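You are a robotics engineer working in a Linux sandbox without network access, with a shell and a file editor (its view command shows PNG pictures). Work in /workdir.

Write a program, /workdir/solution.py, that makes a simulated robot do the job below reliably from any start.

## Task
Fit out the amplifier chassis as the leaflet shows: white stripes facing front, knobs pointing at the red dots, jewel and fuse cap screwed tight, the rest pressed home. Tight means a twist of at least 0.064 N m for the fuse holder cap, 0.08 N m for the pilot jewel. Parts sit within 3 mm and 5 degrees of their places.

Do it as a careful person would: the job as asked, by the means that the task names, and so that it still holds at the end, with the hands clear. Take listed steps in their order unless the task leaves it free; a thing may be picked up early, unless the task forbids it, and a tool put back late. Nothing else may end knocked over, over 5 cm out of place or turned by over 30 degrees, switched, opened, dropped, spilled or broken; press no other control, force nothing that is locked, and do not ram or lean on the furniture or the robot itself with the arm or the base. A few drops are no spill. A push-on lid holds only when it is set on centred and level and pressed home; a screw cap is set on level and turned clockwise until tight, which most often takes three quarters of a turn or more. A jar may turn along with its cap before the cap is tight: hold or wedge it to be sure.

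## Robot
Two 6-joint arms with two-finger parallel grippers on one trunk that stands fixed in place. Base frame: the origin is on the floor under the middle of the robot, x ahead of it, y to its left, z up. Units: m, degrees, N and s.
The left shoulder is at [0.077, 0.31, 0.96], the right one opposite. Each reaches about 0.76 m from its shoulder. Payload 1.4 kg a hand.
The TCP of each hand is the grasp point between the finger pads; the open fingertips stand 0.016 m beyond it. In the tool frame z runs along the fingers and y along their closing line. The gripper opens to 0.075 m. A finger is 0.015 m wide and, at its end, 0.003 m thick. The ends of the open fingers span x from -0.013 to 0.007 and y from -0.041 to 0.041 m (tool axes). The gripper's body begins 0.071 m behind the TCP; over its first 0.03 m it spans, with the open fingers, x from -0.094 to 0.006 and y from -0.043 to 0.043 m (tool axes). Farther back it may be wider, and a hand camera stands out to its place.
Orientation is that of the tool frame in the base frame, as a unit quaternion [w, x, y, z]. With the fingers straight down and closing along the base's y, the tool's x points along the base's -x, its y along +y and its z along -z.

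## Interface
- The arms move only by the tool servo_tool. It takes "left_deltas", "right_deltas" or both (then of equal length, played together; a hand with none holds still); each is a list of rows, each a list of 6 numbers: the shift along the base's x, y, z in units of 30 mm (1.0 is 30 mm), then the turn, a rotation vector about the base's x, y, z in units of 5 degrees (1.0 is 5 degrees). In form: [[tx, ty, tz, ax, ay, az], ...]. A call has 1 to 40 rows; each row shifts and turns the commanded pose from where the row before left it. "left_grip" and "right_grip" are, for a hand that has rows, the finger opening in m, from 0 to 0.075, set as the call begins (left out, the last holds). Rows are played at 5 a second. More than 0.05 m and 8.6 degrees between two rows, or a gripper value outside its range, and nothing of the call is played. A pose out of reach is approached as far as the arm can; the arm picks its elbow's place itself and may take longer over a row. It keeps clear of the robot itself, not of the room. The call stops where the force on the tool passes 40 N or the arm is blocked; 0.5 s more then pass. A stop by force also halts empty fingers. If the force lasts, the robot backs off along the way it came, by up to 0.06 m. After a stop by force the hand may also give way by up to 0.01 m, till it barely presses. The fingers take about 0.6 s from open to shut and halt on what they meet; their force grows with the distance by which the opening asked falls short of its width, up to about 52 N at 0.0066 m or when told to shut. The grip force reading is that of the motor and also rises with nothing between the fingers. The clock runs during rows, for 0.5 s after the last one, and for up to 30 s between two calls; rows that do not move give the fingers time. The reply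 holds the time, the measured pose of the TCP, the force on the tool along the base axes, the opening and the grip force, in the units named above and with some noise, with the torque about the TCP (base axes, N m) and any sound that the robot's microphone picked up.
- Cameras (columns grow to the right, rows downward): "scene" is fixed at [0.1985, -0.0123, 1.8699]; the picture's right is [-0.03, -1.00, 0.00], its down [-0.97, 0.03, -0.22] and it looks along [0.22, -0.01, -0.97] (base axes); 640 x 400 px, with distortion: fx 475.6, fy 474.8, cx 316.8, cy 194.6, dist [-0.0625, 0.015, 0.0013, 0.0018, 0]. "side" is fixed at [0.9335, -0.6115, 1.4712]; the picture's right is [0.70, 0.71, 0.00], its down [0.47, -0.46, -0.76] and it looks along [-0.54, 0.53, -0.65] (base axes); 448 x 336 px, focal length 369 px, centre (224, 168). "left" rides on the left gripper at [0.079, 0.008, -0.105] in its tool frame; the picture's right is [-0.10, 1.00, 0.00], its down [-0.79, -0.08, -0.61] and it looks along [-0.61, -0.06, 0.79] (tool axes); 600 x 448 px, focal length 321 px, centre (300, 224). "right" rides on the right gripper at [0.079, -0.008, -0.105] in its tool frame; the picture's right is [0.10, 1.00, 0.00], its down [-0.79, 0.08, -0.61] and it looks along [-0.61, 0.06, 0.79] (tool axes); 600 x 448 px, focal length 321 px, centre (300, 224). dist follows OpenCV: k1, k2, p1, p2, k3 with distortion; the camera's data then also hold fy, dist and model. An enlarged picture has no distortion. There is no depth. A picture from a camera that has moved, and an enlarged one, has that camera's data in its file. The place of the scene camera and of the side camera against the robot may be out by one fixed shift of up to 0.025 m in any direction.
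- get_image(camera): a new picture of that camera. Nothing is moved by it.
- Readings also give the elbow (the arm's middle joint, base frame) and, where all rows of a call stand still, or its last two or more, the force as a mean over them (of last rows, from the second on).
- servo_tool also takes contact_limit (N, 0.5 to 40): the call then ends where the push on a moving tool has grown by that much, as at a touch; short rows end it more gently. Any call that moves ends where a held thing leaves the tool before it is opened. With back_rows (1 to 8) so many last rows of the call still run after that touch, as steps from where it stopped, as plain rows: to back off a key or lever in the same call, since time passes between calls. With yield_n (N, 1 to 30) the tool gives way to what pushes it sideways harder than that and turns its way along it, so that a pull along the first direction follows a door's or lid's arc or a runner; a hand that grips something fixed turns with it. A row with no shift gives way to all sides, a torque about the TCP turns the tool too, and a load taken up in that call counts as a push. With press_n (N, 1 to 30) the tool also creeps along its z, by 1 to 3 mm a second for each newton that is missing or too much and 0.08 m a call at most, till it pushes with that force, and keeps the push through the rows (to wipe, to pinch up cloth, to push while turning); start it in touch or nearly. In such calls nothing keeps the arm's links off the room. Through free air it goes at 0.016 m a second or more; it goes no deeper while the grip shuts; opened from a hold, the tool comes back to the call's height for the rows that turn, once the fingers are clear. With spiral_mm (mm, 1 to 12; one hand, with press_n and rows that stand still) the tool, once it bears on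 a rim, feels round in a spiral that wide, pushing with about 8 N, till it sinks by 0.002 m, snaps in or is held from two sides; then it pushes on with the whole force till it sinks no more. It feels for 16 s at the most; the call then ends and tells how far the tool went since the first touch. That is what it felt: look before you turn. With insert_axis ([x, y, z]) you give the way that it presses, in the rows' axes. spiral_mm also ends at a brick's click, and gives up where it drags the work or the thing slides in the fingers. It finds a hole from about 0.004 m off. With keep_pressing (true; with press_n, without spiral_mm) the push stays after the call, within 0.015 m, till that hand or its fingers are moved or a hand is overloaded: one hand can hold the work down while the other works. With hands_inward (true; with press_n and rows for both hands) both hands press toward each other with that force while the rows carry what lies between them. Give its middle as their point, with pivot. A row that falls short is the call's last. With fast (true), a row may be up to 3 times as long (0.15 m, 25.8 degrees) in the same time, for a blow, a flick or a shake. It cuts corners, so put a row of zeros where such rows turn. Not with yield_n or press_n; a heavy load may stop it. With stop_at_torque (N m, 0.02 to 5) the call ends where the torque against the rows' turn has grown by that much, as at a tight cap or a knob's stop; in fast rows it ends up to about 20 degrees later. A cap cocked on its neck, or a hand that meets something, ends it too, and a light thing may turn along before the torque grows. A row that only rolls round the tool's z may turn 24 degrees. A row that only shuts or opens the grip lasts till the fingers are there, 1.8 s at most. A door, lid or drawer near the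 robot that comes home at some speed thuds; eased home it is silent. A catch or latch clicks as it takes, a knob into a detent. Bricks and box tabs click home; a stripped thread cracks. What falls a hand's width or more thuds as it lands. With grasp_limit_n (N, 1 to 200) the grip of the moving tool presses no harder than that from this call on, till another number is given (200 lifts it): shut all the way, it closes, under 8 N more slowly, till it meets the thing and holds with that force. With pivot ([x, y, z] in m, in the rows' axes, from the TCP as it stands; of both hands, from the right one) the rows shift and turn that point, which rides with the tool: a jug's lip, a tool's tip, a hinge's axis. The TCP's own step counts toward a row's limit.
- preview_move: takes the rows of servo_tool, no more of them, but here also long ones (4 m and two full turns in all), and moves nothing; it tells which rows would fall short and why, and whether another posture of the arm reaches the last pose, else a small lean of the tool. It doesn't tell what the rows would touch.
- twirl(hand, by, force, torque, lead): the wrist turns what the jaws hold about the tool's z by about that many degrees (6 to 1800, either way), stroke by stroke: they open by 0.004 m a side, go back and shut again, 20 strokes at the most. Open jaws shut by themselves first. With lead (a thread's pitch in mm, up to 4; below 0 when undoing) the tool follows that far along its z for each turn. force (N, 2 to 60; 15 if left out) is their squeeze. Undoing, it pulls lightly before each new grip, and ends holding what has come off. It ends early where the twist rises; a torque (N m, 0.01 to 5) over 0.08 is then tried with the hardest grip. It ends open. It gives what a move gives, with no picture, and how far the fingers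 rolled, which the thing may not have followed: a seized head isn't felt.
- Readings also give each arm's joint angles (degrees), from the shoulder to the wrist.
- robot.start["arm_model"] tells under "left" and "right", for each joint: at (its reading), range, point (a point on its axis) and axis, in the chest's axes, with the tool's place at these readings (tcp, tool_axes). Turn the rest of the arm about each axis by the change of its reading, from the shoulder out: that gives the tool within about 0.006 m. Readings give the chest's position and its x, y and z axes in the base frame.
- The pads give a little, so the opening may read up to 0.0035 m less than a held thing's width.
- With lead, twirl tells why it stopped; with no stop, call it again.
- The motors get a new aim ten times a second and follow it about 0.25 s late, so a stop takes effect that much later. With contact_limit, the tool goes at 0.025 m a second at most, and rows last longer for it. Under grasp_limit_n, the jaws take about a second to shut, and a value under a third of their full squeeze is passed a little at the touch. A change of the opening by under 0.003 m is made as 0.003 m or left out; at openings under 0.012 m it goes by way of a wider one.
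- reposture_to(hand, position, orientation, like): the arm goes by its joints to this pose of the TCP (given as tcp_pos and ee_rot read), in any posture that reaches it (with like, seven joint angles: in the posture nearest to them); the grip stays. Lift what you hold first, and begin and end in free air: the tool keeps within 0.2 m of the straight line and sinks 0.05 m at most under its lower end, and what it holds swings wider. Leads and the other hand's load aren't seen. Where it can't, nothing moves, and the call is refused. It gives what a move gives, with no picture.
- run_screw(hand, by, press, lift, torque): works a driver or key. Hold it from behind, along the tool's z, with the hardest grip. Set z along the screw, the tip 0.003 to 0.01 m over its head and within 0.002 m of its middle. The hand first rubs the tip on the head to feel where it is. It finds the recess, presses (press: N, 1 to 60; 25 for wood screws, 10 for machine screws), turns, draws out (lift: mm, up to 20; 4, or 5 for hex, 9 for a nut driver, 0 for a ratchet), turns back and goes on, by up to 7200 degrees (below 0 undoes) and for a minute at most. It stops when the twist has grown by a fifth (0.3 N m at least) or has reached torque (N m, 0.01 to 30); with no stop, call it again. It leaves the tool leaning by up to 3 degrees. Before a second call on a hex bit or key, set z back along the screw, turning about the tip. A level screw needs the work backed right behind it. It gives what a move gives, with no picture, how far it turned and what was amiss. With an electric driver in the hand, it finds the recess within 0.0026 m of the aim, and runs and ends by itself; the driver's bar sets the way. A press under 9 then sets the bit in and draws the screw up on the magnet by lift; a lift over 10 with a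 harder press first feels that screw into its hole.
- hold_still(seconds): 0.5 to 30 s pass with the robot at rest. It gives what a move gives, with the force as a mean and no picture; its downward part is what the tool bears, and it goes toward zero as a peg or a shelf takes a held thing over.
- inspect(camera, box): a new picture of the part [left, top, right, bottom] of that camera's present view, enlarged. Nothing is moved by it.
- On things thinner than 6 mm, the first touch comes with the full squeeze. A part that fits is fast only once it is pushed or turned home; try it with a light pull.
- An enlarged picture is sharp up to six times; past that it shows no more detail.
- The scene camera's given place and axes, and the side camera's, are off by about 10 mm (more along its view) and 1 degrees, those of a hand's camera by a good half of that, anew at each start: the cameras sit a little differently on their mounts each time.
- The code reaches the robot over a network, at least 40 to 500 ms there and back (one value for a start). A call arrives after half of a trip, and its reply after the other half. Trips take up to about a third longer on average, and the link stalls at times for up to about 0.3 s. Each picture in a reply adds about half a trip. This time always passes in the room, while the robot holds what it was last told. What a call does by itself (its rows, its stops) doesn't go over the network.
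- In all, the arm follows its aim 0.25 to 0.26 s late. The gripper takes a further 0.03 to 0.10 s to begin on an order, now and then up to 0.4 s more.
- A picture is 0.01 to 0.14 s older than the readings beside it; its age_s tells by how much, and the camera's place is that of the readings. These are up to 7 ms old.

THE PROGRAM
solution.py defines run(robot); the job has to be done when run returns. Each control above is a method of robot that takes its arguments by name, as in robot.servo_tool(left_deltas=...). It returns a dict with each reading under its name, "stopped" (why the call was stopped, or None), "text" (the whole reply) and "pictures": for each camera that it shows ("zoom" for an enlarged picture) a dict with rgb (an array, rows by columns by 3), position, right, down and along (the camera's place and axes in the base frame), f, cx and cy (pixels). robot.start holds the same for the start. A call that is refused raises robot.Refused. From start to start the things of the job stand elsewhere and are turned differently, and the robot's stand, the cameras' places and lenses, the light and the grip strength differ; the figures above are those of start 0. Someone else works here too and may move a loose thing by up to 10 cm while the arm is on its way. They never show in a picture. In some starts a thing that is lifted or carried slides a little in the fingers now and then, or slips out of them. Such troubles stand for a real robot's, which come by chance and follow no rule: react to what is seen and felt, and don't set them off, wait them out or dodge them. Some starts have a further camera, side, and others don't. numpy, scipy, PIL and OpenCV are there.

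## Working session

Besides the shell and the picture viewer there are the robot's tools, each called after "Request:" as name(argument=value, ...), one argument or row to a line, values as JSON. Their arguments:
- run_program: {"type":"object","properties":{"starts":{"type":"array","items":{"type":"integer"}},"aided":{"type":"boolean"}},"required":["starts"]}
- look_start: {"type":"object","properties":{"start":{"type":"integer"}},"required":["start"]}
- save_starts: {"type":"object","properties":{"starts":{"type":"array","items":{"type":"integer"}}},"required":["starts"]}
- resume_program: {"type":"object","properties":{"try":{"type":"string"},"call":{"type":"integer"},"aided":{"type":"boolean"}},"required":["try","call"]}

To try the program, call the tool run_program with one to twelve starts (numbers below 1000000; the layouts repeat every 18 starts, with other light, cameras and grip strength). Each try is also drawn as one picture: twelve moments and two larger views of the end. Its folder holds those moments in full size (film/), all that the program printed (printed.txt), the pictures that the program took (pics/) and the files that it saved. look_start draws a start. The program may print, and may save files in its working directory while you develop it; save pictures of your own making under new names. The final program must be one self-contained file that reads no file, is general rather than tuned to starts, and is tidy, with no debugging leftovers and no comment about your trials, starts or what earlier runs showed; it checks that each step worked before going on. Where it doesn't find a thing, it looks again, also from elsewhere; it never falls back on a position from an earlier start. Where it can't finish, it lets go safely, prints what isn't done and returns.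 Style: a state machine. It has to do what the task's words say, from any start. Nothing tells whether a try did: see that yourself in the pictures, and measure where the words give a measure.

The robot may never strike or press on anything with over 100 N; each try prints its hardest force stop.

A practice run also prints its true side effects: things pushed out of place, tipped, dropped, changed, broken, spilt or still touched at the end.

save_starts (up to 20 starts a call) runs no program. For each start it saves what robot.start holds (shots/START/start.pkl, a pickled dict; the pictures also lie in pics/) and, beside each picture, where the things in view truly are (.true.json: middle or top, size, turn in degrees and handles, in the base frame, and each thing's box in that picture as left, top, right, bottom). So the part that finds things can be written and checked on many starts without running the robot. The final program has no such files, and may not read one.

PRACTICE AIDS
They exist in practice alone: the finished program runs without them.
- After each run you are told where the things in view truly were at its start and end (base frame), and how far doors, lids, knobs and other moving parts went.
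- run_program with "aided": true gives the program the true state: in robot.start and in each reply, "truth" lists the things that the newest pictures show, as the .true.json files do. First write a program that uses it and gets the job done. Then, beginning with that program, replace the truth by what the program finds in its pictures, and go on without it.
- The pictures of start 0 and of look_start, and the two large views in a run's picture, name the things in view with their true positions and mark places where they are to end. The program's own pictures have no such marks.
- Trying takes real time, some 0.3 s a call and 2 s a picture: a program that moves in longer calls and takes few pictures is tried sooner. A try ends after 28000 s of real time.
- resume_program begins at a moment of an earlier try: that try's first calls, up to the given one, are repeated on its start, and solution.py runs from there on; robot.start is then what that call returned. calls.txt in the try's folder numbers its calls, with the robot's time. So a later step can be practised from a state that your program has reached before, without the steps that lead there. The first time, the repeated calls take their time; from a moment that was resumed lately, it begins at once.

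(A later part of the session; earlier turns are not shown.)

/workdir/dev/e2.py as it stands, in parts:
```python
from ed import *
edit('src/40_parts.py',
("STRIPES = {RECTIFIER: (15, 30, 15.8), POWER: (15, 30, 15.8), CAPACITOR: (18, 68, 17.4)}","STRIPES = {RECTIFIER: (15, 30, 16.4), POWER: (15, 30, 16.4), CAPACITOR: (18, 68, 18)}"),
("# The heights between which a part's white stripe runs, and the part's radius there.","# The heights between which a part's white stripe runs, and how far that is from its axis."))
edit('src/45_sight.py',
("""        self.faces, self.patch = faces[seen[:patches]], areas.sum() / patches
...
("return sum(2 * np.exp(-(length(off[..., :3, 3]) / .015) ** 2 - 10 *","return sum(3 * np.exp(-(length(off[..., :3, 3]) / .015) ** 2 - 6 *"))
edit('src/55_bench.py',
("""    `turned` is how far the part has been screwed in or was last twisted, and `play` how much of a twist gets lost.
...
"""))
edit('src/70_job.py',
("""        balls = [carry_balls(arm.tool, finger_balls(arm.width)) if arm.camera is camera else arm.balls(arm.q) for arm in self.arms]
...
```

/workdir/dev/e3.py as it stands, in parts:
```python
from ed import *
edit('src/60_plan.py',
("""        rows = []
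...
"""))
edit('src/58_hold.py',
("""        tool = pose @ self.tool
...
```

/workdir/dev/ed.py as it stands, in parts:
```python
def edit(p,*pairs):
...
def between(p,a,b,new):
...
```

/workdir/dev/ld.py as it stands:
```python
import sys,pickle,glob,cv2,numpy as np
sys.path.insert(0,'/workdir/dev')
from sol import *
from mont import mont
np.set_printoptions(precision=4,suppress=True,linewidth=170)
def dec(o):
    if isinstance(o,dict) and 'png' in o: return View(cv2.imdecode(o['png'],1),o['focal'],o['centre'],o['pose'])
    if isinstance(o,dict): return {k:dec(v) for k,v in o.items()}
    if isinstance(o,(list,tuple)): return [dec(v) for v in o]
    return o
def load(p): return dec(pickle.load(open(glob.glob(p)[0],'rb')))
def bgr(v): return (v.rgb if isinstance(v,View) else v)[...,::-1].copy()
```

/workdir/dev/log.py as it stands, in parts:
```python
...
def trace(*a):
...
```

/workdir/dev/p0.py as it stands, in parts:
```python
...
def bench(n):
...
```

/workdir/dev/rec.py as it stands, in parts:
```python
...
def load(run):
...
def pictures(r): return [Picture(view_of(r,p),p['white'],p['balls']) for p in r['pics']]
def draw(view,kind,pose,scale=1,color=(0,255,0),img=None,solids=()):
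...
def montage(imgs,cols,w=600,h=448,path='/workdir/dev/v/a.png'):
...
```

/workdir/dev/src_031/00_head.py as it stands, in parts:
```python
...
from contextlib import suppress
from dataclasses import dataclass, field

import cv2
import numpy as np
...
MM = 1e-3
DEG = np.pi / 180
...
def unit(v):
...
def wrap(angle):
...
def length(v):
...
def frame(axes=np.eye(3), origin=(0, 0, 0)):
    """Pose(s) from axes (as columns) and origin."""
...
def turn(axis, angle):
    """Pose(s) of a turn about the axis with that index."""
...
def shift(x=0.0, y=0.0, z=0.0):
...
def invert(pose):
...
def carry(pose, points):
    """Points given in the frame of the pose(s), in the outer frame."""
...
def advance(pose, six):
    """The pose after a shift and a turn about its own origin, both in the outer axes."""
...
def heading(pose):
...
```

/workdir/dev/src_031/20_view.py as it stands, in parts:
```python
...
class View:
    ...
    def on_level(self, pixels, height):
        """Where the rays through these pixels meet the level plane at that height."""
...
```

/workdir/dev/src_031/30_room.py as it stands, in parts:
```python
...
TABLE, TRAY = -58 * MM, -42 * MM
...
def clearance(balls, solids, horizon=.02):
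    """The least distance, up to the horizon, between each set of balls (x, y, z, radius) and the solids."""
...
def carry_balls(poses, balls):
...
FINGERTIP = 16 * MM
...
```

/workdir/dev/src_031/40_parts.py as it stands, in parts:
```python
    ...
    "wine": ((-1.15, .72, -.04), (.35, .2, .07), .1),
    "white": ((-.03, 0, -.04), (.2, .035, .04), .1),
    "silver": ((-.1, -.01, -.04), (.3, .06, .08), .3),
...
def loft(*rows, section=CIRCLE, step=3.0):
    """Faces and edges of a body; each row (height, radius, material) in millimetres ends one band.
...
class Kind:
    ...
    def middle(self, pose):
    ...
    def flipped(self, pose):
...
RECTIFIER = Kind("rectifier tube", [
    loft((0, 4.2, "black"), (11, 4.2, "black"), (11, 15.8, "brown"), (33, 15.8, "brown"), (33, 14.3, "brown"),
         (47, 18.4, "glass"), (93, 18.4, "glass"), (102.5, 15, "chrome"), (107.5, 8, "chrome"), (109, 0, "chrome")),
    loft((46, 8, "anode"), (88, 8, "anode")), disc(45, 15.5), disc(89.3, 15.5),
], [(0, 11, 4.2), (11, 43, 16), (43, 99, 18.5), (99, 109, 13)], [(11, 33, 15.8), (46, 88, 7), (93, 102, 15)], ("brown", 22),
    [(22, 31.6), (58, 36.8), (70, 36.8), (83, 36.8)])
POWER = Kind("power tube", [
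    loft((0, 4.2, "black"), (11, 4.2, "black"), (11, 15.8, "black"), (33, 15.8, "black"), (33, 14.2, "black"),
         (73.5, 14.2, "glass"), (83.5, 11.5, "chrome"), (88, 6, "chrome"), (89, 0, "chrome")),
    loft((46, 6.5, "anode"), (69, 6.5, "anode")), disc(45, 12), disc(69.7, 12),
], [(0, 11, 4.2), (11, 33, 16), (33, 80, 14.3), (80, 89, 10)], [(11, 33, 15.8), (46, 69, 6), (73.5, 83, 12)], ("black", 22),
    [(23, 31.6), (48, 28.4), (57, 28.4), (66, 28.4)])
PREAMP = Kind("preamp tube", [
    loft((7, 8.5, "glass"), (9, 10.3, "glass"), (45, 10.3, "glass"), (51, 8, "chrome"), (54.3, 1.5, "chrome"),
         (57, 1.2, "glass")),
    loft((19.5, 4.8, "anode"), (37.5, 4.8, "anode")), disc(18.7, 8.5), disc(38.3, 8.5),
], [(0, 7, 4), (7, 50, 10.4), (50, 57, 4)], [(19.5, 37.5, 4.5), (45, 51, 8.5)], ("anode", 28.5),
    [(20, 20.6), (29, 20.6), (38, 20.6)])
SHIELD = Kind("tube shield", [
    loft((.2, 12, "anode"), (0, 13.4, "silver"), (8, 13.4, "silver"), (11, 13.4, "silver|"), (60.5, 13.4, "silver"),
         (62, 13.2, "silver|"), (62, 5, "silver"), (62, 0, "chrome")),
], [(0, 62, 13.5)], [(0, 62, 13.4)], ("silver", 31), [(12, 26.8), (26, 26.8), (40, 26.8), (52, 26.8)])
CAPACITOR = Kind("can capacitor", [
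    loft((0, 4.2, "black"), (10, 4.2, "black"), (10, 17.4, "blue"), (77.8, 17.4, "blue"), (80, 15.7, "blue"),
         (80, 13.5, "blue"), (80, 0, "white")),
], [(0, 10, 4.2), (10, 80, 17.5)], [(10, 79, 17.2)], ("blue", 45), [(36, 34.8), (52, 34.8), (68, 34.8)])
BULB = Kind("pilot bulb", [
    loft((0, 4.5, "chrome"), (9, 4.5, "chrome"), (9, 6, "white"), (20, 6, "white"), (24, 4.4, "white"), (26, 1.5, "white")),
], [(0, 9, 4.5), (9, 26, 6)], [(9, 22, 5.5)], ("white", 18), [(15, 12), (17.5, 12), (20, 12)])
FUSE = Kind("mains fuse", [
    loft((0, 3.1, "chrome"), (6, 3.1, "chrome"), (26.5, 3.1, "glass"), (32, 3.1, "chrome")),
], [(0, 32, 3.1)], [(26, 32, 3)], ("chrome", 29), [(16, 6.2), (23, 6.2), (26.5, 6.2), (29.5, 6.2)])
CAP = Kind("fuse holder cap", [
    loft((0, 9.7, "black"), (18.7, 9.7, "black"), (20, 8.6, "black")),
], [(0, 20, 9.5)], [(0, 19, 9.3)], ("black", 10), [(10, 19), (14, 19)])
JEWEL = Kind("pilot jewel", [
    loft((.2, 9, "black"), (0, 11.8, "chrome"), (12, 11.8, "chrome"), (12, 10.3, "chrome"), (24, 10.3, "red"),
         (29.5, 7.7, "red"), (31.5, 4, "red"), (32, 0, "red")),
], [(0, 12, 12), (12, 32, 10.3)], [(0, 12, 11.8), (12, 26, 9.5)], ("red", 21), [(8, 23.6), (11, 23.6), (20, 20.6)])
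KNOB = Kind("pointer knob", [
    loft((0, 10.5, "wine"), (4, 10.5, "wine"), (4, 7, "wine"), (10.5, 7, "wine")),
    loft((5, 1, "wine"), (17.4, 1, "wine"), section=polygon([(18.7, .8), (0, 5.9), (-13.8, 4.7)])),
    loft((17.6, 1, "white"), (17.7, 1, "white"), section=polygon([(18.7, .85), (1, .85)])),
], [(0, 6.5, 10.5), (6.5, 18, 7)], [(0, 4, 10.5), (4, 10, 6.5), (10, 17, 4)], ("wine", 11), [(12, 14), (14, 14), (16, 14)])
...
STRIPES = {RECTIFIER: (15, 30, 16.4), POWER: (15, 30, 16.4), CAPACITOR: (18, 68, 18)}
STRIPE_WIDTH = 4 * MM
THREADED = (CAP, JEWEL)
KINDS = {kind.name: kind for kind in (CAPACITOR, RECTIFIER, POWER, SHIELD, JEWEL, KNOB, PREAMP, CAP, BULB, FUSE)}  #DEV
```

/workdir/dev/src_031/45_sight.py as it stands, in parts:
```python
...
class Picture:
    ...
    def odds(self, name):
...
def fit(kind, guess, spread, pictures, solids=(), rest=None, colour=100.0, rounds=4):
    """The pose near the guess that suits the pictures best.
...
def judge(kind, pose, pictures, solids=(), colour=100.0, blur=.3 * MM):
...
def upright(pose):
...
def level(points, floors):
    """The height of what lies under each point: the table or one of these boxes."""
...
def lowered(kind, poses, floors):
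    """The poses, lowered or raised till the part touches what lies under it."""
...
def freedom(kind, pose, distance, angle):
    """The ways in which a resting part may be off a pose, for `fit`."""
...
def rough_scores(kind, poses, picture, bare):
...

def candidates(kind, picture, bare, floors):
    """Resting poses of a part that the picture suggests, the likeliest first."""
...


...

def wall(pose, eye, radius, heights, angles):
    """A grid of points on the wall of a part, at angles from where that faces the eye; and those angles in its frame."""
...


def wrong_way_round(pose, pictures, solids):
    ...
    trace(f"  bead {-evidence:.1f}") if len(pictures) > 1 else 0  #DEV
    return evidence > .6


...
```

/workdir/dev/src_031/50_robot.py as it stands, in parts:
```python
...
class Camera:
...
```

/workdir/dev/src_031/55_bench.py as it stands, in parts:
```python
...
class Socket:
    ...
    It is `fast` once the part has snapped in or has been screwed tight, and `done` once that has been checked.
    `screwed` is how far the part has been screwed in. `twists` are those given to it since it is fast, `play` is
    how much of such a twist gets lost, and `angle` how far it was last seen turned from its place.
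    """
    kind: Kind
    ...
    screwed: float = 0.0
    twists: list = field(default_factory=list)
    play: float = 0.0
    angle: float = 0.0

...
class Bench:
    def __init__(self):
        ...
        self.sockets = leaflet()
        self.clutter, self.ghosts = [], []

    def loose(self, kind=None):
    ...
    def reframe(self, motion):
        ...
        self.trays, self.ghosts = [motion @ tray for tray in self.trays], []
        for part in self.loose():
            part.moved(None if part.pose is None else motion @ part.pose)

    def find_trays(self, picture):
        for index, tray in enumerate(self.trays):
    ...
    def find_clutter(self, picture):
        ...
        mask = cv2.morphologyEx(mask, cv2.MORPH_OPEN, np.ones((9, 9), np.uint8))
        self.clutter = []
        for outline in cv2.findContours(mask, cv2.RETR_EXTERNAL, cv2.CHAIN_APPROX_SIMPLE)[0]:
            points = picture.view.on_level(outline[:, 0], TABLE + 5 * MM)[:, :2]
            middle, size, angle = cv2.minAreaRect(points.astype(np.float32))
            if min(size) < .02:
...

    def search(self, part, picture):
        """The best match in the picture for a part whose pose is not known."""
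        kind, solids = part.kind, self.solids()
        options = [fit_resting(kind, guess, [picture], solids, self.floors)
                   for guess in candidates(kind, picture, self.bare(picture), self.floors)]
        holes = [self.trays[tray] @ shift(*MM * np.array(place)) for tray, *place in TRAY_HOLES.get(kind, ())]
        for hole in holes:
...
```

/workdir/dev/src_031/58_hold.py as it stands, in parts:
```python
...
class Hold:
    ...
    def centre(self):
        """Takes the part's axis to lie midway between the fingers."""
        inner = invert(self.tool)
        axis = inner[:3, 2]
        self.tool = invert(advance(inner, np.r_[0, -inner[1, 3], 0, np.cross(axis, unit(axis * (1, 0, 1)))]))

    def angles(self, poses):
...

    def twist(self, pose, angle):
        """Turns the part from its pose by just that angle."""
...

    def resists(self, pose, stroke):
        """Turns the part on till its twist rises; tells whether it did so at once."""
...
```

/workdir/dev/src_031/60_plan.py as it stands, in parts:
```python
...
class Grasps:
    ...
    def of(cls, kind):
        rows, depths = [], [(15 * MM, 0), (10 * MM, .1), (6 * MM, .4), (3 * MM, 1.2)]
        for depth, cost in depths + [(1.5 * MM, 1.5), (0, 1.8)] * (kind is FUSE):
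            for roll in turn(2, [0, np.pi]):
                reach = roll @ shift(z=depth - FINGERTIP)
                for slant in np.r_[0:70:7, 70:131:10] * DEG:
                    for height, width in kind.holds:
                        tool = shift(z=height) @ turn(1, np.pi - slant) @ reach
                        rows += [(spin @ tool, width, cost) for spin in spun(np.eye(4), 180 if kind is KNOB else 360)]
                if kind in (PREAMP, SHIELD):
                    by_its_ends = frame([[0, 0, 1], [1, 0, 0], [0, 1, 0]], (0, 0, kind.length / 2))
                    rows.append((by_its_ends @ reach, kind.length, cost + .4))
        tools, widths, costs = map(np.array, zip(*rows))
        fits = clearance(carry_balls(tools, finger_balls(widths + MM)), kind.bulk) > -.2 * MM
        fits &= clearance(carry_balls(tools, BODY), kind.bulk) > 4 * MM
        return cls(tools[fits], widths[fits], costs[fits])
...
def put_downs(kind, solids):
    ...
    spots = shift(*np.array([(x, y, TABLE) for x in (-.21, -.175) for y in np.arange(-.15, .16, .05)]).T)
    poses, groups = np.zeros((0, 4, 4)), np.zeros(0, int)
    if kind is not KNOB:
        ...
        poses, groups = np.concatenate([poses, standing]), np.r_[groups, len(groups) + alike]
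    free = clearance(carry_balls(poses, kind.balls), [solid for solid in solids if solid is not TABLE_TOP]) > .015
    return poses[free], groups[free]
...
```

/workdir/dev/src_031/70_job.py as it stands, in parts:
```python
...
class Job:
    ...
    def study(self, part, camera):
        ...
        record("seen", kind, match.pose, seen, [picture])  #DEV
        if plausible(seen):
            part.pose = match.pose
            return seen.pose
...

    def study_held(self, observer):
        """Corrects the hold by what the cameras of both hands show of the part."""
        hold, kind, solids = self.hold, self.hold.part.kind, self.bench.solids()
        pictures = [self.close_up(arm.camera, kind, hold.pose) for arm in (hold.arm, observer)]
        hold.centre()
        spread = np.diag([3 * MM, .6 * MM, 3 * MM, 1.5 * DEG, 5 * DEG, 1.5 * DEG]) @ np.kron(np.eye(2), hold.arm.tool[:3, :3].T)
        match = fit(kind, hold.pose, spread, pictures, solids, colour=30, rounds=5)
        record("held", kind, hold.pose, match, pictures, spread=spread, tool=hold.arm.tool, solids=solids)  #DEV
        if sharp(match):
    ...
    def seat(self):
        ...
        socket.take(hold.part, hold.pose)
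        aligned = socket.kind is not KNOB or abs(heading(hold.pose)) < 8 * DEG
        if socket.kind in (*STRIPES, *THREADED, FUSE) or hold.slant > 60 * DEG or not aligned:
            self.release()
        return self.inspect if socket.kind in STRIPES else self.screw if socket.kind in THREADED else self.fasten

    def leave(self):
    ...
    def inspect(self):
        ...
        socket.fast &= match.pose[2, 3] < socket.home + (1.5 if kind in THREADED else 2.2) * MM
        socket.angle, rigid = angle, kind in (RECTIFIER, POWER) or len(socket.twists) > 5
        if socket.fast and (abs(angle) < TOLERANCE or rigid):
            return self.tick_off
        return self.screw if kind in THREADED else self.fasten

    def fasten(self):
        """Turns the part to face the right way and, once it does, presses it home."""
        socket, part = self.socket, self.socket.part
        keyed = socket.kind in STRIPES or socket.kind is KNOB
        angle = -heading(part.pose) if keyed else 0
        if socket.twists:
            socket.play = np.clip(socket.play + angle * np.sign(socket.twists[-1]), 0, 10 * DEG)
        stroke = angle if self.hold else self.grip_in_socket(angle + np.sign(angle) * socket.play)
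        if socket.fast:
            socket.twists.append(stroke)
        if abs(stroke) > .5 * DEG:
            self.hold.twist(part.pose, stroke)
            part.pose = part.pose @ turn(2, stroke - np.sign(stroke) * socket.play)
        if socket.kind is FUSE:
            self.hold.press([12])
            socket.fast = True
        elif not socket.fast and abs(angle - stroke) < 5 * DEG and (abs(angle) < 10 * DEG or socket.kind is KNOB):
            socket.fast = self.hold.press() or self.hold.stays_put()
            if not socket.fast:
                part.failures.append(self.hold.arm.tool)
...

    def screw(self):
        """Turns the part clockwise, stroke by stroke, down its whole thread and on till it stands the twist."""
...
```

View /workdir/dev/v/b.png

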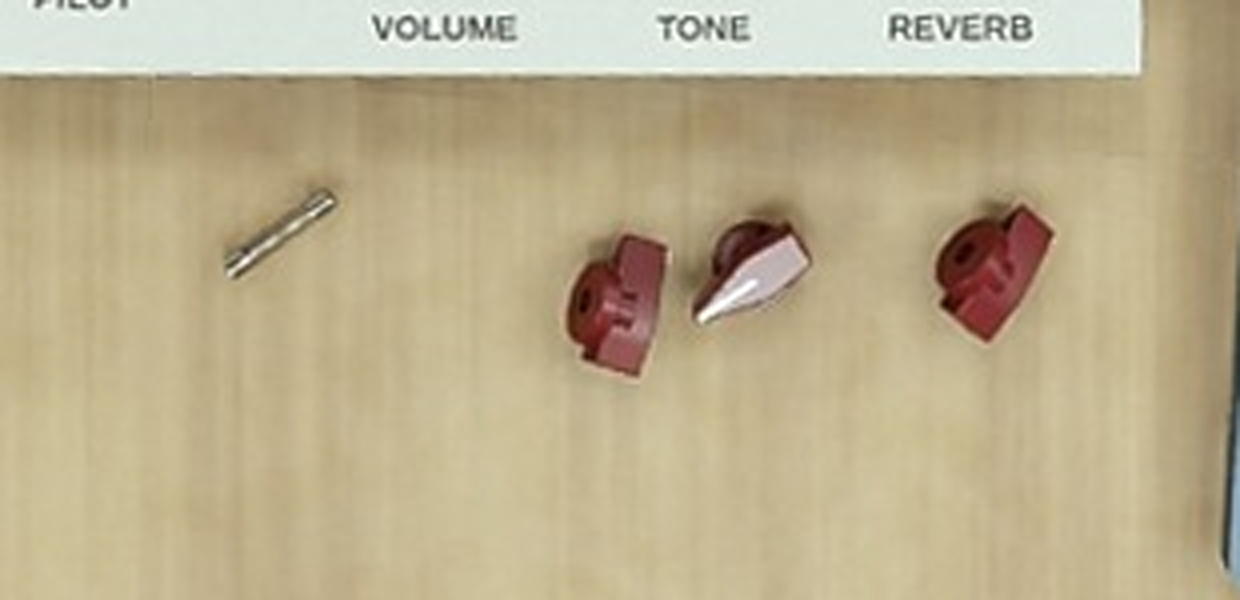

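```bash
cd /workdir/dev; cat > st3.py <<'EOF'
from rec import *
import collections
D=collections.defaultdict(list)
for run in sorted(glob.glob('/workdir/runs/03*')+glob.glob('/workdir/runs/04*')):
    if not os.path.exists(run+'/records.pkl'): continue
    R=load(os.path.basename(run)); seen=set()
    for r in R:
        m=r['match']
        if not m or r['name'] not in('seen','search') or not r['truths']: continue
        mid=r['K'].middle(m['pose']); ok=r['truth'] is not None and length(mid-r['truth']['p'])<.008
        cam='scene' if r['pics'][0]['pose'][2,3]>.8 else 'hand'
        k=(r['name'],r['kind'],*(mid/.02).round(),cam)
        if k in seen or m['share']<.3: continue
        seen.add(k)
        if not ok and (r['truth'] is None or (r['K'] is KNOB and abs(mid[2]+.033)<.002)): continue
        D[r['kind'],r['name'],cam,bool(ok)].append((m['edges'],m['colours']))
for k in sorted(D):
    v=np.array(D[k]); s=v[:,0]+.3*v[:,1]
    if k[3]: print(k[0][:8],*k[1:3],len(v),f'emed {np.median(v[:,0]):.2f}; low e', ' '.join(f'{a:.2f}/{b:.2f}' for a,b in v[np.argsort(v[:,0])[:3]]),'low c',' '.join(f'{a:.2f}/{b:.2f}' for a,b in v[np.argsort(v[:,1])[:2]]))
    else: print('   FALSE',k[0][:8],*k[1:3],len(v),' '.join(f'{a:.2f}/{b:.2f}' for a,b in v[np.argsort(-v[:,0])[:7]]))
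EOF
python3 st3.py
```

```text
   FALSE can capa search scene 1 0.25/0.76
can capa search scene 13 emed 0.27; low e 0.24/0.83 0.25/0.84 0.25/0.84 low c 0.38/0.73 0.28/0.78
can capa seen hand 10 emed 0.37; low e 0.31/0.77 0.32/0.42 0.34/0.57 low c 0.55/-0.75 0.32/0.42
can capa seen scene 10 emed 0.25; low e 0.19/0.67 0.23/0.82 0.24/0.93 low c 0.19/0.67 0.23/0.82
fuse hol search scene 13 emed 0.46; low e 0.43/0.87 0.43/0.91 0.44/0.89 low c 0.50/0.80 0.46/0.83
fuse hol seen hand 8 emed 0.63; low e 0.44/0.96 0.53/0.59 0.59/0.59 low c 0.59/0.59 0.53/0.59
fuse hol seen scene 8 emed 0.33; low e 0.32/0.95 0.32/0.94 0.33/0.94 low c 0.33/0.90 0.33/0.93
   FALSE mains fu search hand 1 0.22/0.75
   FALSE mains fu search scene 6 0.27/0.61 0.25/0.57 0.24/0.56 0.23/0.69 0.19/0.61 0.16/0.64
mains fu search scene 11 emed 0.47; low e 0.19/0.67 0.31/0.21 0.40/0.04 low c 0.48/-0.02 0.40/0.04
   FALSE mains fu seen hand 7 0.32/0.76 0.19/0.06 0.14/-0.27 0.13/-0.40 0.11/-0.27 0.09/-0.40 0.06/-0.13
mains fu seen hand 10 emed 0.51; low e 0.45/-0.25 0.46/-0.23 0.50/-0.22 low c 0.45/-0.25 0.46/-0.23
   FALSE mains fu seen scene 7 0.19/0.38 0.17/0.40 0.14/0.24 0.12/0.46 0.10/0.17 0.10/0.68 0.09/0.67
mains fu seen scene 10 emed 0.41; low e 0.31/0.10 0.38/0.41 0.39/0.16 low c 0.31/0.10 0.39/0.16
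pilot bu search scene 12 emed 0.60; low e 0.58/0.97 0.58/0.95 0.59/0.92 low c 0.60/0.83 0.60/0.90
pilot bu seen hand 8 emed 0.54; low e 0.49/0.84 0.51/0.82 0.51/0.84 low c 0.55/0.79 0.51/0.82
pilot bu seen scene 8 emed 0.45; low e 0.42/0.97 0.43/0.96 0.44/1.00 low c 0.43/0.96 0.42/0.97
pilot je search scene 14 emed 0.35; low e 0.28/0.72 0.29/0.69 0.29/0.41 low c 0.29/0.41 0.37/0.61
pilot je seen hand 9 emed 0.45; low e 0.36/0.75 0.42/0.39 0.42/0.70 low c 0.43/0.26 0.42/0.39
pilot je seen scene 9 emed 0.34; low e 0.15/0.68 0.15/0.70 0.15/0.66 low c 0.34/0.43 0.38/0.60
   FALSE pointer  search scene 1 0.15/0.57
pointer  search scene 31 emed 0.22; low e 0.11/0.80 0.14/0.66 0.16/0.83 low c 0.14/0.66 0.24/0.77
pointer  seen hand 20 emed 0.47; low e 0.41/0.78 0.44/0.81 0.46/0.83 low c 0.48/0.13 0.49/0.53
pointer  seen scene 21 emed 0.22; low e 0.19/0.88 0.19/0.86 0.20/0.86 low c 0.26/0.81 0.22/0.83
   FALSE power tu search scene 1 0.23/0.63
power tu search scene 31 emed 0.29; low e 0.12/0.61 0.18/0.60 0.18/0.56 low c 0.19/0.44 0.40/0.49
   FALSE power tu seen hand 1 0.07/0.78
power tu seen hand 30 emed 0.30; low e 0.08/0.52 0.25/0.63 0.25/0.73 low c 0.29/0.51 0.08/0.52
   FALSE power tu seen scene 1 0.24/0.61
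power tu seen scene 30 emed 0.33; low e 0.10/0.62 0.17/0.53 0.19/0.48 low c 0.37/0.43 0.19/0.48
preamp t search scene 49 emed 0.32; low e 0.19/0.43 0.19/0.51 0.22/0.56 low c 0.37/0.25 0.32/0.31
   FALSE preamp t seen hand 3 0.00/-0.53 0.00/-0.53 0.00/-0.54
preamp t seen hand 42 emed 0.49; low e 0.27/0.64 0.27/0.60 0.28/0.59 low c 0.54/0.17 0.53/0.28
preamp t seen scene 45 emed 0.32; low e 0.22/0.60 0.24/0.62 0.29/0.34 low c 0.34/0.24 0.31/0.30
rectifie search scene 15 emed 0.34; low e 0.20/0.58 0.27/0.55 0.27/0.57 low c 0.38/0.53 0.27/0.55
rectifie seen hand 20 emed 0.29; low e 0.19/0.37 0.20/0.38 0.23/0.41 low c 0.30/0.24 0.30/0.24
rectifie seen scene 20 emed 0.36; low e 0.20/0.57 0.27/0.64 0.31/0.70 low c 0.40/0.55 0.37/0.56
   FALSE tube shi search hand 15 0.22/0.58 0.14/0.81 0.13/0.97 0.12/0.98 0.12/0.95 0.11/0.58 0.11/0.41
   FALSE tube shi search scene 4 0.18/0.28 0.15/0.35 0.14/0.29 0.10/0.40
tube shi search scene 62 emed 0.28; low e 0.11/0.66 0.17/0.54 0.18/0.69 low c 0.34/0.33 0.37/0.36
   FALSE tube shi seen hand 19 0.16/-0.23 0.14/0.95 0.14/0.98 0.13/0.95 0.13/0.98 0.12/0.99 0.08/0.79
tube shi seen hand 69 emed 0.27; low e 0.08/0.56 0.12/0.68 0.16/0.47 low c 0.26/-0.43 0.26/-0.43
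   FALSE tube shi seen scene 5 0.13/0.25 0.12/0.45 0.11/0.42 0.09/0.41 0.08/0.21
tube shi seen scene 67 emed 0.26; low e 0.13/0.68 0.15/0.49 0.16/0.57 low c 0.27/0.26 0.26/0.27
```

```bash
cd /workdir/dev; cat > kn.py <<'EOF'
from rec import *
R=load('031_start2')
def bench_at(n):
    B=Bench(); first=[r for r in R if r['name']=='search' and r['n']<60]
    pic=pictures([r for r in R if r['name']=='search' and r['n']==n][0])[0]
    B.find_trays(pic)
    B.parts=[Part(r['K'],r['match']['pose'] if r['K'] not in(KNOB,FUSE) else None) for r in first]
    return B,pic
if __name__=='__main__':
    B,pic=bench_at(157)
    for kind in (KNOB,KNOB,KNOB,FUSE):
        part=[p for p in B.parts if p.kind is kind and p.pose is None][0]
        t=time.time() if 0 else 0
        m=B.search(part,pic)
        for o in B.options: print('  ',kind.name,(kind.middle(o.pose)/MM).round(),o.pose[:3,2].round(2),f'{o.score*1000:.0f} e{o.edges:.2f} c{o.colours:.2f}','<' if o is m else '')
        part.pose=m and m.pose
    g=shift(-.151,.031,-.0549)@turn(2,(-144+90)*DEG)@turn(1,90*DEG)@shift(z=-.016)
    m=fit_resting(FUSE,g,[pic],B.solids(),B.floors); print('true fuse',(FUSE.middle(m.pose)/MM).round(),m.score*1000,m.edges,m.colours)
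    im=pic.view.rgb.copy()
    for p in B.parts:
        if p.kind in(KNOB,FUSE) and p.pose is not None: im=draw(pic.view,p.kind,p.pose,img=im)
    o=np.dstack([np.clip(128+127*pic.odds('chrome'),0,255)]*3).astype(np.uint8)
    g=np.dstack([np.clip(128-40*np.log(pic.ground),0,255)]*3).astype(np.uint8)
    montage([x[250:400,520:830] for x in(im,o,g)],3,620,300)
EOF
python3 kn.py
```

```text
   pointer knob [-161. -149.  -49.] [0. 0. 1.] 93 e0.12 c0.73 <
   pointer knob [-174.  -58.  -49.] [0. 0. 1.] 93 e0.14 c0.64 
   pointer knob [-164.  -60.  -49.] [0. 0. 1.] 81 e0.12 c0.57 
   pointer knob [ 75. 405. -49.] [0. 0. 1.] 84 e0.13 c0.53 
   pointer knob [-174.  -58.  -49.] [0. 0. 1.] 93 e0.14 c0.64 <
   pointer knob [-164.  -60.  -49.] [0. 0. 1.] 81 e0.12 c0.57 
   pointer knob [ 75. 405. -49.] [0. 0. 1.] 84 e0.13 c0.53 
   pointer knob [117. 394. -49.] [0. 0. 1.] 66 e0.08 c0.53 
   pointer knob [ 75. 405. -49.] [0. 0. 1.] 84 e0.13 c0.53 <
   pointer knob [117. 394. -49.] [0. 0. 1.] 66 e0.08 c0.53 
   pointer knob [ 77. 392. -49.] [0. 0. 1.] 70 e0.08 c0.56 
   pointer knob [115. 387. -49.] [0. 0. 1.] 69 e0.12 c0.33 
   mains fuse [-164.  -87.  -55.] [ 0.52 -0.86  0.  ] 33 e0.22 c0.58 <
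   mains fuse [  3. 346. -26.] [0. 0. 1.] 12 e0.08 c0.63 
   mains fuse [-157.  -97.  -42.] [0. 0. 1.] 18 e0.20 c0.56 
   mains fuse [  6. 259. -26.] [0. 0. 1.] 17 e0.17 c0.66 
true fuse [-151.   31.  -55.] 23.433713142322755 0.21146471976303716 0.14897125085194907
```

View /workdir/dev/v/a.png

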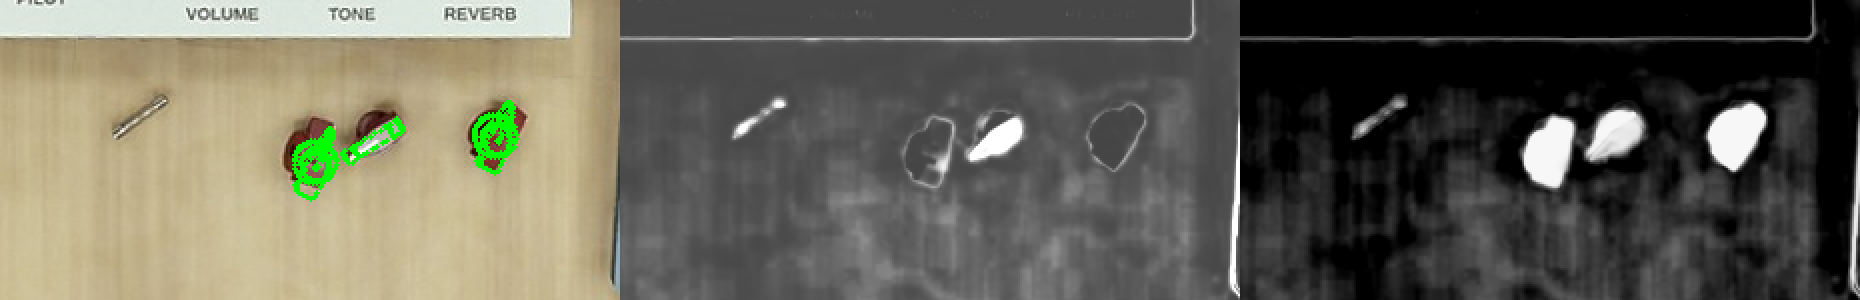

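```bash
cd /workdir/dev; cat > e4.py <<'EOF'
from ed import *
edit('src/40_parts.py',
("""    "white": ((-.03""","""    "glossy wine": ((-.7, .45, -.04), (.55, .35, .07), .2),
    "white": ((-.03"""),
("""    loft((0, 10.5, "wine"), (4, 10.5, "wine"), (4, 7, "wine"), (10.5, 7, "wine")),
    loft((5, 1, "wine"), (17.4, 1, "wine"), section""","""    loft((0, 3, "black"), (0, 10.5, "wine"), (4, 10.5, "wine"), (4, 7, "wine"), (10.5, 7, "wine")),
    loft((5, 1, "wine"), (17.4, 1, "wine"), (17.4, 0, "glossy wine"), section"""),
("""THREADED = (CAP, JEWEL)
""","""THREADED = (CAP, JEWEL)
KEYED = (*STRIPES, KNOB)
SMALL = (BULB, FUSE, CAP, JEWEL, KNOB)
# The length of a knob's pointer, how far its middle is from the axis, and how far a knob on its side is tilted.
POINTER_LENGTH, POINTER_MIDDLE, KNOB_TILT = 33 * MM, 2.45 * MM, 108 * DEG
"""))
between('src/45_sight.py',"def candidates(","def wall(",'''def stances(kind, step=15):
    """The ways in which a part can come to rest, at all headings that make a difference."""
    yaws = turn(2, np.arange(0, 360, step) * DEG)
    if kind is KNOB:
        return np.concatenate(yaws @ turn(0, [0, KNOB_TILT, -KNOB_TILT, np.pi])[:, None])
    return np.concatenate([yaws[:1], yaws @ turn(1, 90 * DEG)])


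def candidates(kind, picture, bare, floors):
    """Resting poses of a part that the picture suggests, the likeliest first."""
    view, (material, height) = picture.view, kind.mark
    scale = view.focal / view.depth(view.on_level(view.size / 2, TABLE))
    marks = cv2.GaussianBlur(np.maximum(picture.odds(material), 0) * bare, (0, 0), .5 * kind.radius * scale)
    step = max(1, round(.3 * kind.radius * scale))
    coarse = marks[::step, ::step]
    order = np.argsort(-coarse.ravel())[:400]
    pixels = step * np.c_[order % coarse.shape[1], order // coarse.shape[1]][coarse.ravel()[order] > .08]
    if not len(pixels):
        return
    poses = []
    for stance in stances(kind):
        rise = max(stance[2, 2] * height * MM, kind.radius)
        ground = level(view.on_level(pixels, TRAY + rise), floors)
        spots = view.on_level(pixels, ground[:, None] + rise)
        poses.append(shift(*spots.T) @ stance @ shift(z=-height * MM))
    poses = np.concatenate(poses)
    poses = poses[np.argsort(-rough_scores(kind, poses, picture, bare))[:4000]]
    middles = kind.middle(poses)
    while len(poses):
        yield poses[0]
        turned = (np.abs(poses[:, :3, 2] @ poses[0, :3, 2]) < .7) & (kind is not KNOB)
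        others = turned | (length(middles - middles[0]) > max(kind.length / 2, 1.5 * kind.radius))
        poses, middles = poses[others], middles[others]


def fit_resting(kind, guess, pictures, solids, floors):
    """Fits a part that stands or lies on something, trying it also the other ways round."""
    def rest(poses):
        return lowered(kind, poses, floors)

    def fitted(pose):
        return fit(kind, pose, freedom(kind, pose, 4 * MM, 10 * DEG), pictures, solids, rest)

    matches = [fitted(guess)]
    if kind is KNOB:
        poses = rest(shift(*kind.middle(matches[0].pose)) @ stances(kind, 20) @ shift(z=-kind.length / 2))
        for alike in np.split(poses, 4):
            matches.append(fitted(max(alike, key=lambda pose: judge(kind, pose, pictures, solids, blur=MM).score)))
    elif kind is SHIELD or (kind in (PREAMP, FUSE, CAP) and not upright(guess)):
        matches.append(fitted(kind.flipped(matches[0].pose)))
    matches.sort(key=lambda match: -match.score)
    return matches[kind is SHIELD and wrong_way_round(matches[0].pose, pictures, solids)]


''')
edit('src/45_sight.py',("    return evidence > .6","    return bool(evidence > .6)"))
edit('src/00_head.py',("from dataclasses import dataclass, field\n","from dataclasses import dataclass, field\nfrom itertools import islice\n"))
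edit('src/55_bench.py',
("""    `screwed` is how far the part has been screwed in. `twists` are those given to it since it is fast, `play` is
    how much of such a twist gets lost, and `angle` how far it was last seen turned from its place.
""","""    `screwed` is how far the part has been screwed in, and `angle` how far it was last seen turned from its place.
"""),
("""    twists: list = field(default_factory=list)
    play: float = 0.0
""",""),
("""        self.clutter, self.ghosts = [], []
""","""        self.clutter = []
        self.ghosts = []  # kinds and poses of parts that a closer look did not bear out
        self.first = None  # the first picture from above
"""),
("""    def search(self, part, picture):
        \"\"\"The best match in the picture for a part whose pose is not known.\"\"\"
        kind, solids = part.kind, self.solids()
        options = [fit_resting(kind, guess, [picture], solids, self.floors)
                   for guess in candidates(kind, picture, self.bare(picture), self.floors)]
""","""    def search(self, part, picture, mask=1):
        \"\"\"The best match in the picture, or where a mask is set, for a part whose pose is not known.\"\"\"
        kind, solids, mask = part.kind, self.solids(), self.bare(picture) * mask
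        guesses = (guess for guess in candidates(kind, picture, mask, self.floors) if self.possible(kind, guess))
        options = [fit_resting(kind, guess, [picture], solids, self.floors) for guess in islice(guesses, 5)]
"""),
("""        for part in self.loose():
            if part.pose is None:
                match = self.search(part, picture)
""","""        self.first = self.first or picture
        changes = cv2.GaussianBlur(picture.colours - self.first.colours, (0, 0), 1.5) * (1, 2, 2)
        changed = cv2.dilate(np.uint8(length(changes) > .17), np.ones((15, 15), np.uint8))
        for part in self.loose():
            if part.pose is None:
                match = self.search(part, picture, changed) or self.search(part, picture)
"""))
between('src/60_plan.py',"        rows, depths = [],","        tools, widths, costs = map",'''        rows, depths = [], [(15 * MM, 0), (10 * MM, .1), (6 * MM, .4), (3 * MM, 1.2)]
        holds = [(shift(z=height), width, 0) for height, width in kind.holds]
        if kind is KNOB:
            holds += [(shift(POINTER_MIDDLE, 0, z * MM) @ turn(2, 90 * DEG), POINTER_LENGTH, .8) for z in (9, 12, 15)]
            holds += [(place @ turn(2, np.pi), *rest) for place, *rest in holds]
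        for depth, cost in depths + [(1.5 * MM, 1.5), (0, 1.8)] * (kind is FUSE):
            for roll in turn(2, [0, np.pi]):
                reach = roll @ shift(z=depth - FINGERTIP)
                for slant in np.r_[0:70:7, 70:171 if kind is KNOB else 131:10] * DEG:
                    rows += [(place @ turn(1, np.pi - slant) @ reach, width, cost + more) for place, width, more in holds]
                if kind in (PREAMP, SHIELD):
                    by_its_ends = frame([[0, 0, 1], [1, 0, 0], [0, 1, 0]], (0, 0, kind.length / 2))
                    rows.append((by_its_ends @ reach, kind.length, cost + .4))
''')
between('src/60_plan.py',"    poses, groups = np.zeros((0, 4, 4))","    free = clearance(carry_balls(poses, kind.balls)",'''    tilts = turn(0, [KNOB_TILT, -KNOB_TILT]) if kind is KNOB else turn(1, [90 * DEG])
    poses = (spun(spots, 30)[:, :, None] @ tilts @ shift(z=-kind.length / 2)).reshape(-1, 4, 4)
    poses, groups = lowered(kind, poses, []), np.arange(len(poses))
    if kind in (*SMALL, SHIELD):
        standing = spun(spots, 20).reshape(-1, 4, 4)
        alike = np.arange(len(standing)) // (1 if kind is KNOB else 18)
        poses, groups = np.concatenate([poses, standing]), np.r_[groups, len(groups) + alike]
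''')
edit('src/58_hold.py',
("""        \"\"\"Takes the part's axis to lie midway between the fingers.\"\"\"
        inner = invert(self.tool)
        axis = inner[:3, 2]
        self.tool = invert(advance(inner, np.r_[0, -inner[1, 3], 0, np.cross(axis, unit(axis * (1, 0, 1)))]))
""","""        \"\"\"Takes the part to lie midway between the fingers.\"\"\"
        inner = invert(self.tool)
        axis, middle = inner[:3, 2], carry(inner, (POINTER_MIDDLE * (self.part.kind is KNOB), 0, 0))
        self.tool = invert(advance(inner, np.r_[0, -middle[1], 0, np.cross(axis, unit(axis * (1, 0, 1)))]))
"""))
edit('src/70_job.py',
("""        if plausible(seen):
""","""        if plausible(seen) and (seen.edges > .25 or kind not in SMALL or camera is self.scene):
"""),
("""        aligned = socket.kind is not KNOB or abs(heading(hold.pose)) < 8 * DEG
        if socket.kind in (*STRIPES, *THREADED, FUSE) or hold.slant > 60 * DEG or not aligned:
            self.release()
        return self.inspect if socket.kind in STRIPES else self.screw if socket.kind in THREADED else self.fasten
""","""        if socket.kind in (*KEYED, *THREADED, FUSE) or hold.slant > 60 * DEG:
            self.release()
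        return self.inspect if socket.kind in KEYED else self.screw if socket.kind in THREADED else self.fasten
"""),
("""        socket.angle, rigid = angle, kind in (RECTIFIER, POWER) or len(socket.twists) > 5
        if socket.fast and (abs(angle) < TOLERANCE or rigid):
""","""        socket.angle, last = angle, socket.angle
        if socket.fast and (abs(angle) < TOLERANCE or kind is not CAPACITOR or abs(angle - last) < .5 * DEG):
"""))
between('src/70_job.py',"    def fasten(self):","    def screw(self):",'''    def fasten(self):
        """Turns the part to face the right way or, if it was seen to need little of that, also presses it home."""
        socket, part = self.socket, self.socket.part
        angle = -heading(part.pose) if socket.kind in KEYED else 0
        stroke = angle if self.hold else self.grip_in_socket(angle)
        if abs(stroke) > .5 * DEG:
            self.hold.twist(part.pose, stroke)
            part.pose = part.pose @ turn(2, stroke)
        if socket.kind is FUSE:
            self.hold.press([12])
            socket.fast = True
        elif not socket.fast and abs(angle) < 7 * DEG and abs(angle - stroke) < DEG:
            socket.fast = self.hold.press() or self.hold.stays_put()
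            if not socket.fast:
                part.failures.append(self.hold.arm.tool)
        self.release()
        return self.tick_off if socket.fast and socket.kind not in (*KEYED, FUSE) else self.inspect

''')
EOF
python3 e4.py; python3 build.py log.py; time python3 kn.py
```

```text
2446 linesTraceback (most recent call last):
  File "/workdir/dev/kn.py", line 14, in <module>
    m=B.search(part,pic)
  File "/workdir/dev/sol.py", line 1535, in search
    options = [fit_resting(kind, guess, [picture], solids, self.floors) for guess in islice(guesses, 5)]
                                                                                     ~~~~~~^^^^^^^^^^^^
  File "/workdir/dev/sol.py", line 1534, in <genexpr>
    guesses = (guess for guess in candidates(kind, picture, mask, self.floors) if self.possible(kind, guess))
                                  ~~~~~~~~~~^^^^^^^^^^^^^^^^^^^^^^^^^^^^^^^^^^
  File "/workdir/dev/sol.py", line 995, in candidates
    poses = poses[np.argsort(-rough_scores(kind, poses, picture, bare))[:4000]]
                              ~~~~~~~~~~~~^^^^^^^^^^^^^^^^^^^^^^^^^^^^
  File "/workdir/dev/sol.py", line 964, in rough_scores
    odds = picture.read(cv2.blur(picture.odds(NAMES[int(material)]) * bare, (3, 3)), carry(poses, own[:, :3]))
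  File "/workdir/dev/sol.py", line 825, in read
    return cv2.remap(image, pixels, None, cv2.INTER_LINEAR)
           ~~~~~~~~~^^^^^^^^^^^^^^^^^^^^^^^^^^^^^^^^^^^^^^^
cv2.error: OpenCV(4.12.0) /io/opencv/modules/imgproc/src/imgwarp.cpp:1713: error: (-215:Assertion failed) dst.cols < SHRT_MAX && dst.rows < SHRT_MAX && src.cols < SHRT_MAX && src.rows < SHRT_MAX in function 'remap'


real	0m1.267s
user	0m1.311s
sys	0m0.107s
```

```bash
cd /workdir/dev; cat > e5.py <<'EOF'
from ed import *
edit('src/45_sight.py',("np.argsort(-coarse.ravel())[:400]","np.argsort(-coarse.ravel())[:320]"))
edit('src/70_job.py',
("""    def study_held(self, observer):
        \"\"\"Corrects the hold by what the cameras of both hands show of the part.\"\"\"
        hold, kind, solids = self.hold, self.hold.part.kind, self.bench.solids()
        pictures = [self.close_up(arm.camera, kind, hold.pose) for arm in (hold.arm, observer)]
""","""    def study_held(self, *observers):
        \"\"\"Corrects the hold by what the camera of that hand, and perhaps that of the other, shows of the part.\"\"\"
        hold, kind, solids = self.hold, self.hold.part.kind, self.bench.solids(self.hold.part)
        pictures = [self.close_up(arm.camera, kind, hold.pose) for arm in (hold.arm, *observers)]
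"""),
("""        match = fit(kind, hold.pose, spread, pictures, solids, colour=30, rounds=5)
""","""        if kind is KNOB:
            spread = np.vstack([spread, np.r_[0, 0, 0, 3 * DEG * hold.pose[:3, 2]]])
        match = fit(kind, hold.pose, spread, pictures, solids, colour=30, rounds=5)
"""),
("""        if socket.kind in (*KEYED, *THREADED, FUSE) or hold.slant > 60 * DEG:
            self.release()
        return self.inspect if socket.kind in KEYED else""","""        aligned = socket.kind is not KNOB or abs(heading(hold.pose)) < 8 * DEG
        if socket.kind in (*STRIPES, *THREADED, FUSE) or hold.slant > 60 * DEG or not aligned:
            self.release()
        return self.inspect if socket.kind in STRIPES else"""),
("""        if abs(stroke) > .5 * DEG:
            self.hold.twist(part.pose, stroke)
            part.pose = part.pose @ turn(2, stroke)
""","""        self.hold.twist(stroke)
        if socket.kind is KNOB and abs(angle - stroke) < DEG:
            self.study_held()  # so thin a part may have rolled between the fingers
            part.pose = part.pose @ turn(2, heading(self.hold.pose) - heading(part.pose))
            angle = stroke = -heading(part.pose)
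            trace(f"  knob off {angle / DEG:.1f}")  #DEV
            self.hold.twist(stroke)
"""),
("""        elif not socket.fast and abs(angle) < 7 * DEG and""","""        elif not socket.fast and abs(angle) < 8 * DEG and"""))
between('src/58_hold.py',"    def twist(self","    def resists(",'''    def twist(self, angle):
        """Turns the part in its socket by just that angle."""
        pose, start, end = self.part.pose, 0, angle
        for _ in range(3):
            if abs(end - start) > .6 * DEG:
                self.swing(pose, start, end, 1)
                start, end = end, end + wrap(heading(pose) + angle - heading(self.pose))
                trace(f"    twist left {(end - start) / DEG:.1f}")  #DEV
        self.part.pose = pose @ turn(2, angle)

''')
EOF
python3 e5.py; python3 build.py log.py; time python3 kn.py
```

```text
2453 lines
   pointer knob [-160. -148.  -49.] [-0.57 -0.76 -0.3 ] 122 e0.31 c0.56 
   pointer knob [-169.  -54.  -49.] [-0.26 -0.92 -0.3 ] 130 e0.32 c0.59 <
   pointer knob [ 73. 398. -48.] [ 0.95  0.   -0.32] 81 e0.16 c0.53 
   pointer knob [113. 397. -49.] [ 0.95 -0.01 -0.32] 73 e0.15 c0.41 
   pointer knob [-159.  -89.  -49.] [0. 0. 1.] 94 e0.17 c0.43 
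   pointer knob [-160. -148.  -49.] [-0.57 -0.76 -0.3 ] 122 e0.31 c0.56 <
   pointer knob [ 73. 398. -48.] [ 0.95  0.   -0.32] 81 e0.16 c0.53 
   pointer knob [113. 397. -49.] [ 0.95 -0.01 -0.32] 73 e0.15 c0.41 
   pointer knob [-159.  -89.  -49.] [0. 0. 1.] 94 e0.17 c0.43 
   pointer knob [ 76. 397. -49.] [-0.95 -0.02 -0.3 ] 79 e0.17 c0.47 
   pointer knob [ 73. 398. -48.] [ 0.95  0.   -0.32] 81 e0.16 c0.53 
   pointer knob [113. 397. -49.] [ 0.95 -0.01 -0.32] 73 e0.15 c0.41 
   pointer knob [-159.  -89.  -49.] [0. 0. 1.] 94 e0.17 c0.43 <
   pointer knob [ 76. 397. -49.] [-0.95 -0.02 -0.3 ] 79 e0.17 c0.47 
   mains fuse [  3. 346. -26.] [0. 0. 1.] 12 e0.08 c0.63 
   mains fuse [  6. 259. -26.] [0. 0. 1.] 17 e0.17 c0.66 
   mains fuse [  4. 354. -39.] [0.98 0.22 0.  ] 8 e0.03 c0.26 
   mains fuse [ 75. 364. -55.] [-0.02 -1.    0.  ] 24 e0.18 c0.30 <
   mains fuse [  0. 266. -39.] [-0.69 -0.72  0.  ] 12 e0.09 c0.18 
true fuse [-151.   31.  -55.] 23.433713142322755 0.21146471976303716 0.14897125085194907
real	0m20.405s
user	0m18.646s
sys	0m1.287s
```

```bash
cd /workdir/dev; grep -l "bench.pkl" *.py; cat b0.py | cut -c1-200; cat > kn2.py <<'EOF'
from kn import *
import time
B,pic=bench_at(157); B.first=pictures([r for r in R if r['name']=='search'][0])[0]
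sol.record=lambda name,kind,g,m,p: print(kind.name,m and ((kind.middle(m.pose)/MM).round(),m.pose[:3,2].round(2),f'e{m.edges:.2f} c{m.colours:.2f}'))
sol.trace=print
t=time.time(); B.update(pic); print(time.time()-t)
ch=cv2.GaussianBlur(pic.colours-B.first.colours,(0,0),1.5)*(1,2,2); print(np.percentile(length(ch),[50,90,99,99.9]))
cv2.imwrite('v/b.png',np.clip(length(ch)/.17*128,0,255))
EOF
python3 kn2.py
```

```text
f5.py
f6.py
f7.py
mock.py
p0.py
import pickle,glob,json,numpy as np
from ld import *
E=[]
for n in range(19,36):
    d=glob.glob(f'/workdir/runs/02*_start{n}')[0]
    s=pickle.load(open(d+'/survey.pkl','rb'))
    j=json.load(open(sorted(glob.glob(d+'/pics/*zoom.json'))[0]))
    B=s['base']; eye=s['table']['pose'][:3,3]; cb=np.array(j['position'])
    yc=round(([t for t in s['truth'] if t['name']=='can capacitor'][0]['centre'][1]-.35)/.05)*.05
    H=turn(2,heading(B)); B2=shift(*(eye-H[:3,:3]@cb))@H
    tr=np.array([-.585+.06,-yc,-.798+.96]); E.append((carry(B2,(.06,0,.96))-tr)*1e3)
    print(n,'old',((carry(B,(.06,0,.96))-tr)*1e3).round(),'cam',E[-1].round())
print(np.mean(E,0),np.std(E,0))
pointer knob (array([-169.,  -54.,  -49.]), array([-0.26, -0.92, -0.3 ]), 'e0.32 c0.59')
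pointer knob (array([-160., -148.,  -49.]), array([-0.57, -0.76, -0.3 ]), 'e0.31 c0.56')
pointer knob (array([-159.,  -89.,  -49.]), array([0., 0., 1.]), 'e0.17 c0.43')
mains fuse (array([-151.,   31.,  -55.]), array([-0.56,  0.83,  0.  ]), 'e0.21 c0.16')
11.700905323028564
[0.008 0.028 0.187 1.715][ WARN:0@13.093] global loadsave.cpp:1063 imwrite_ Unsupported depth image for selected encoder is fallbacked to CV_8U.
```

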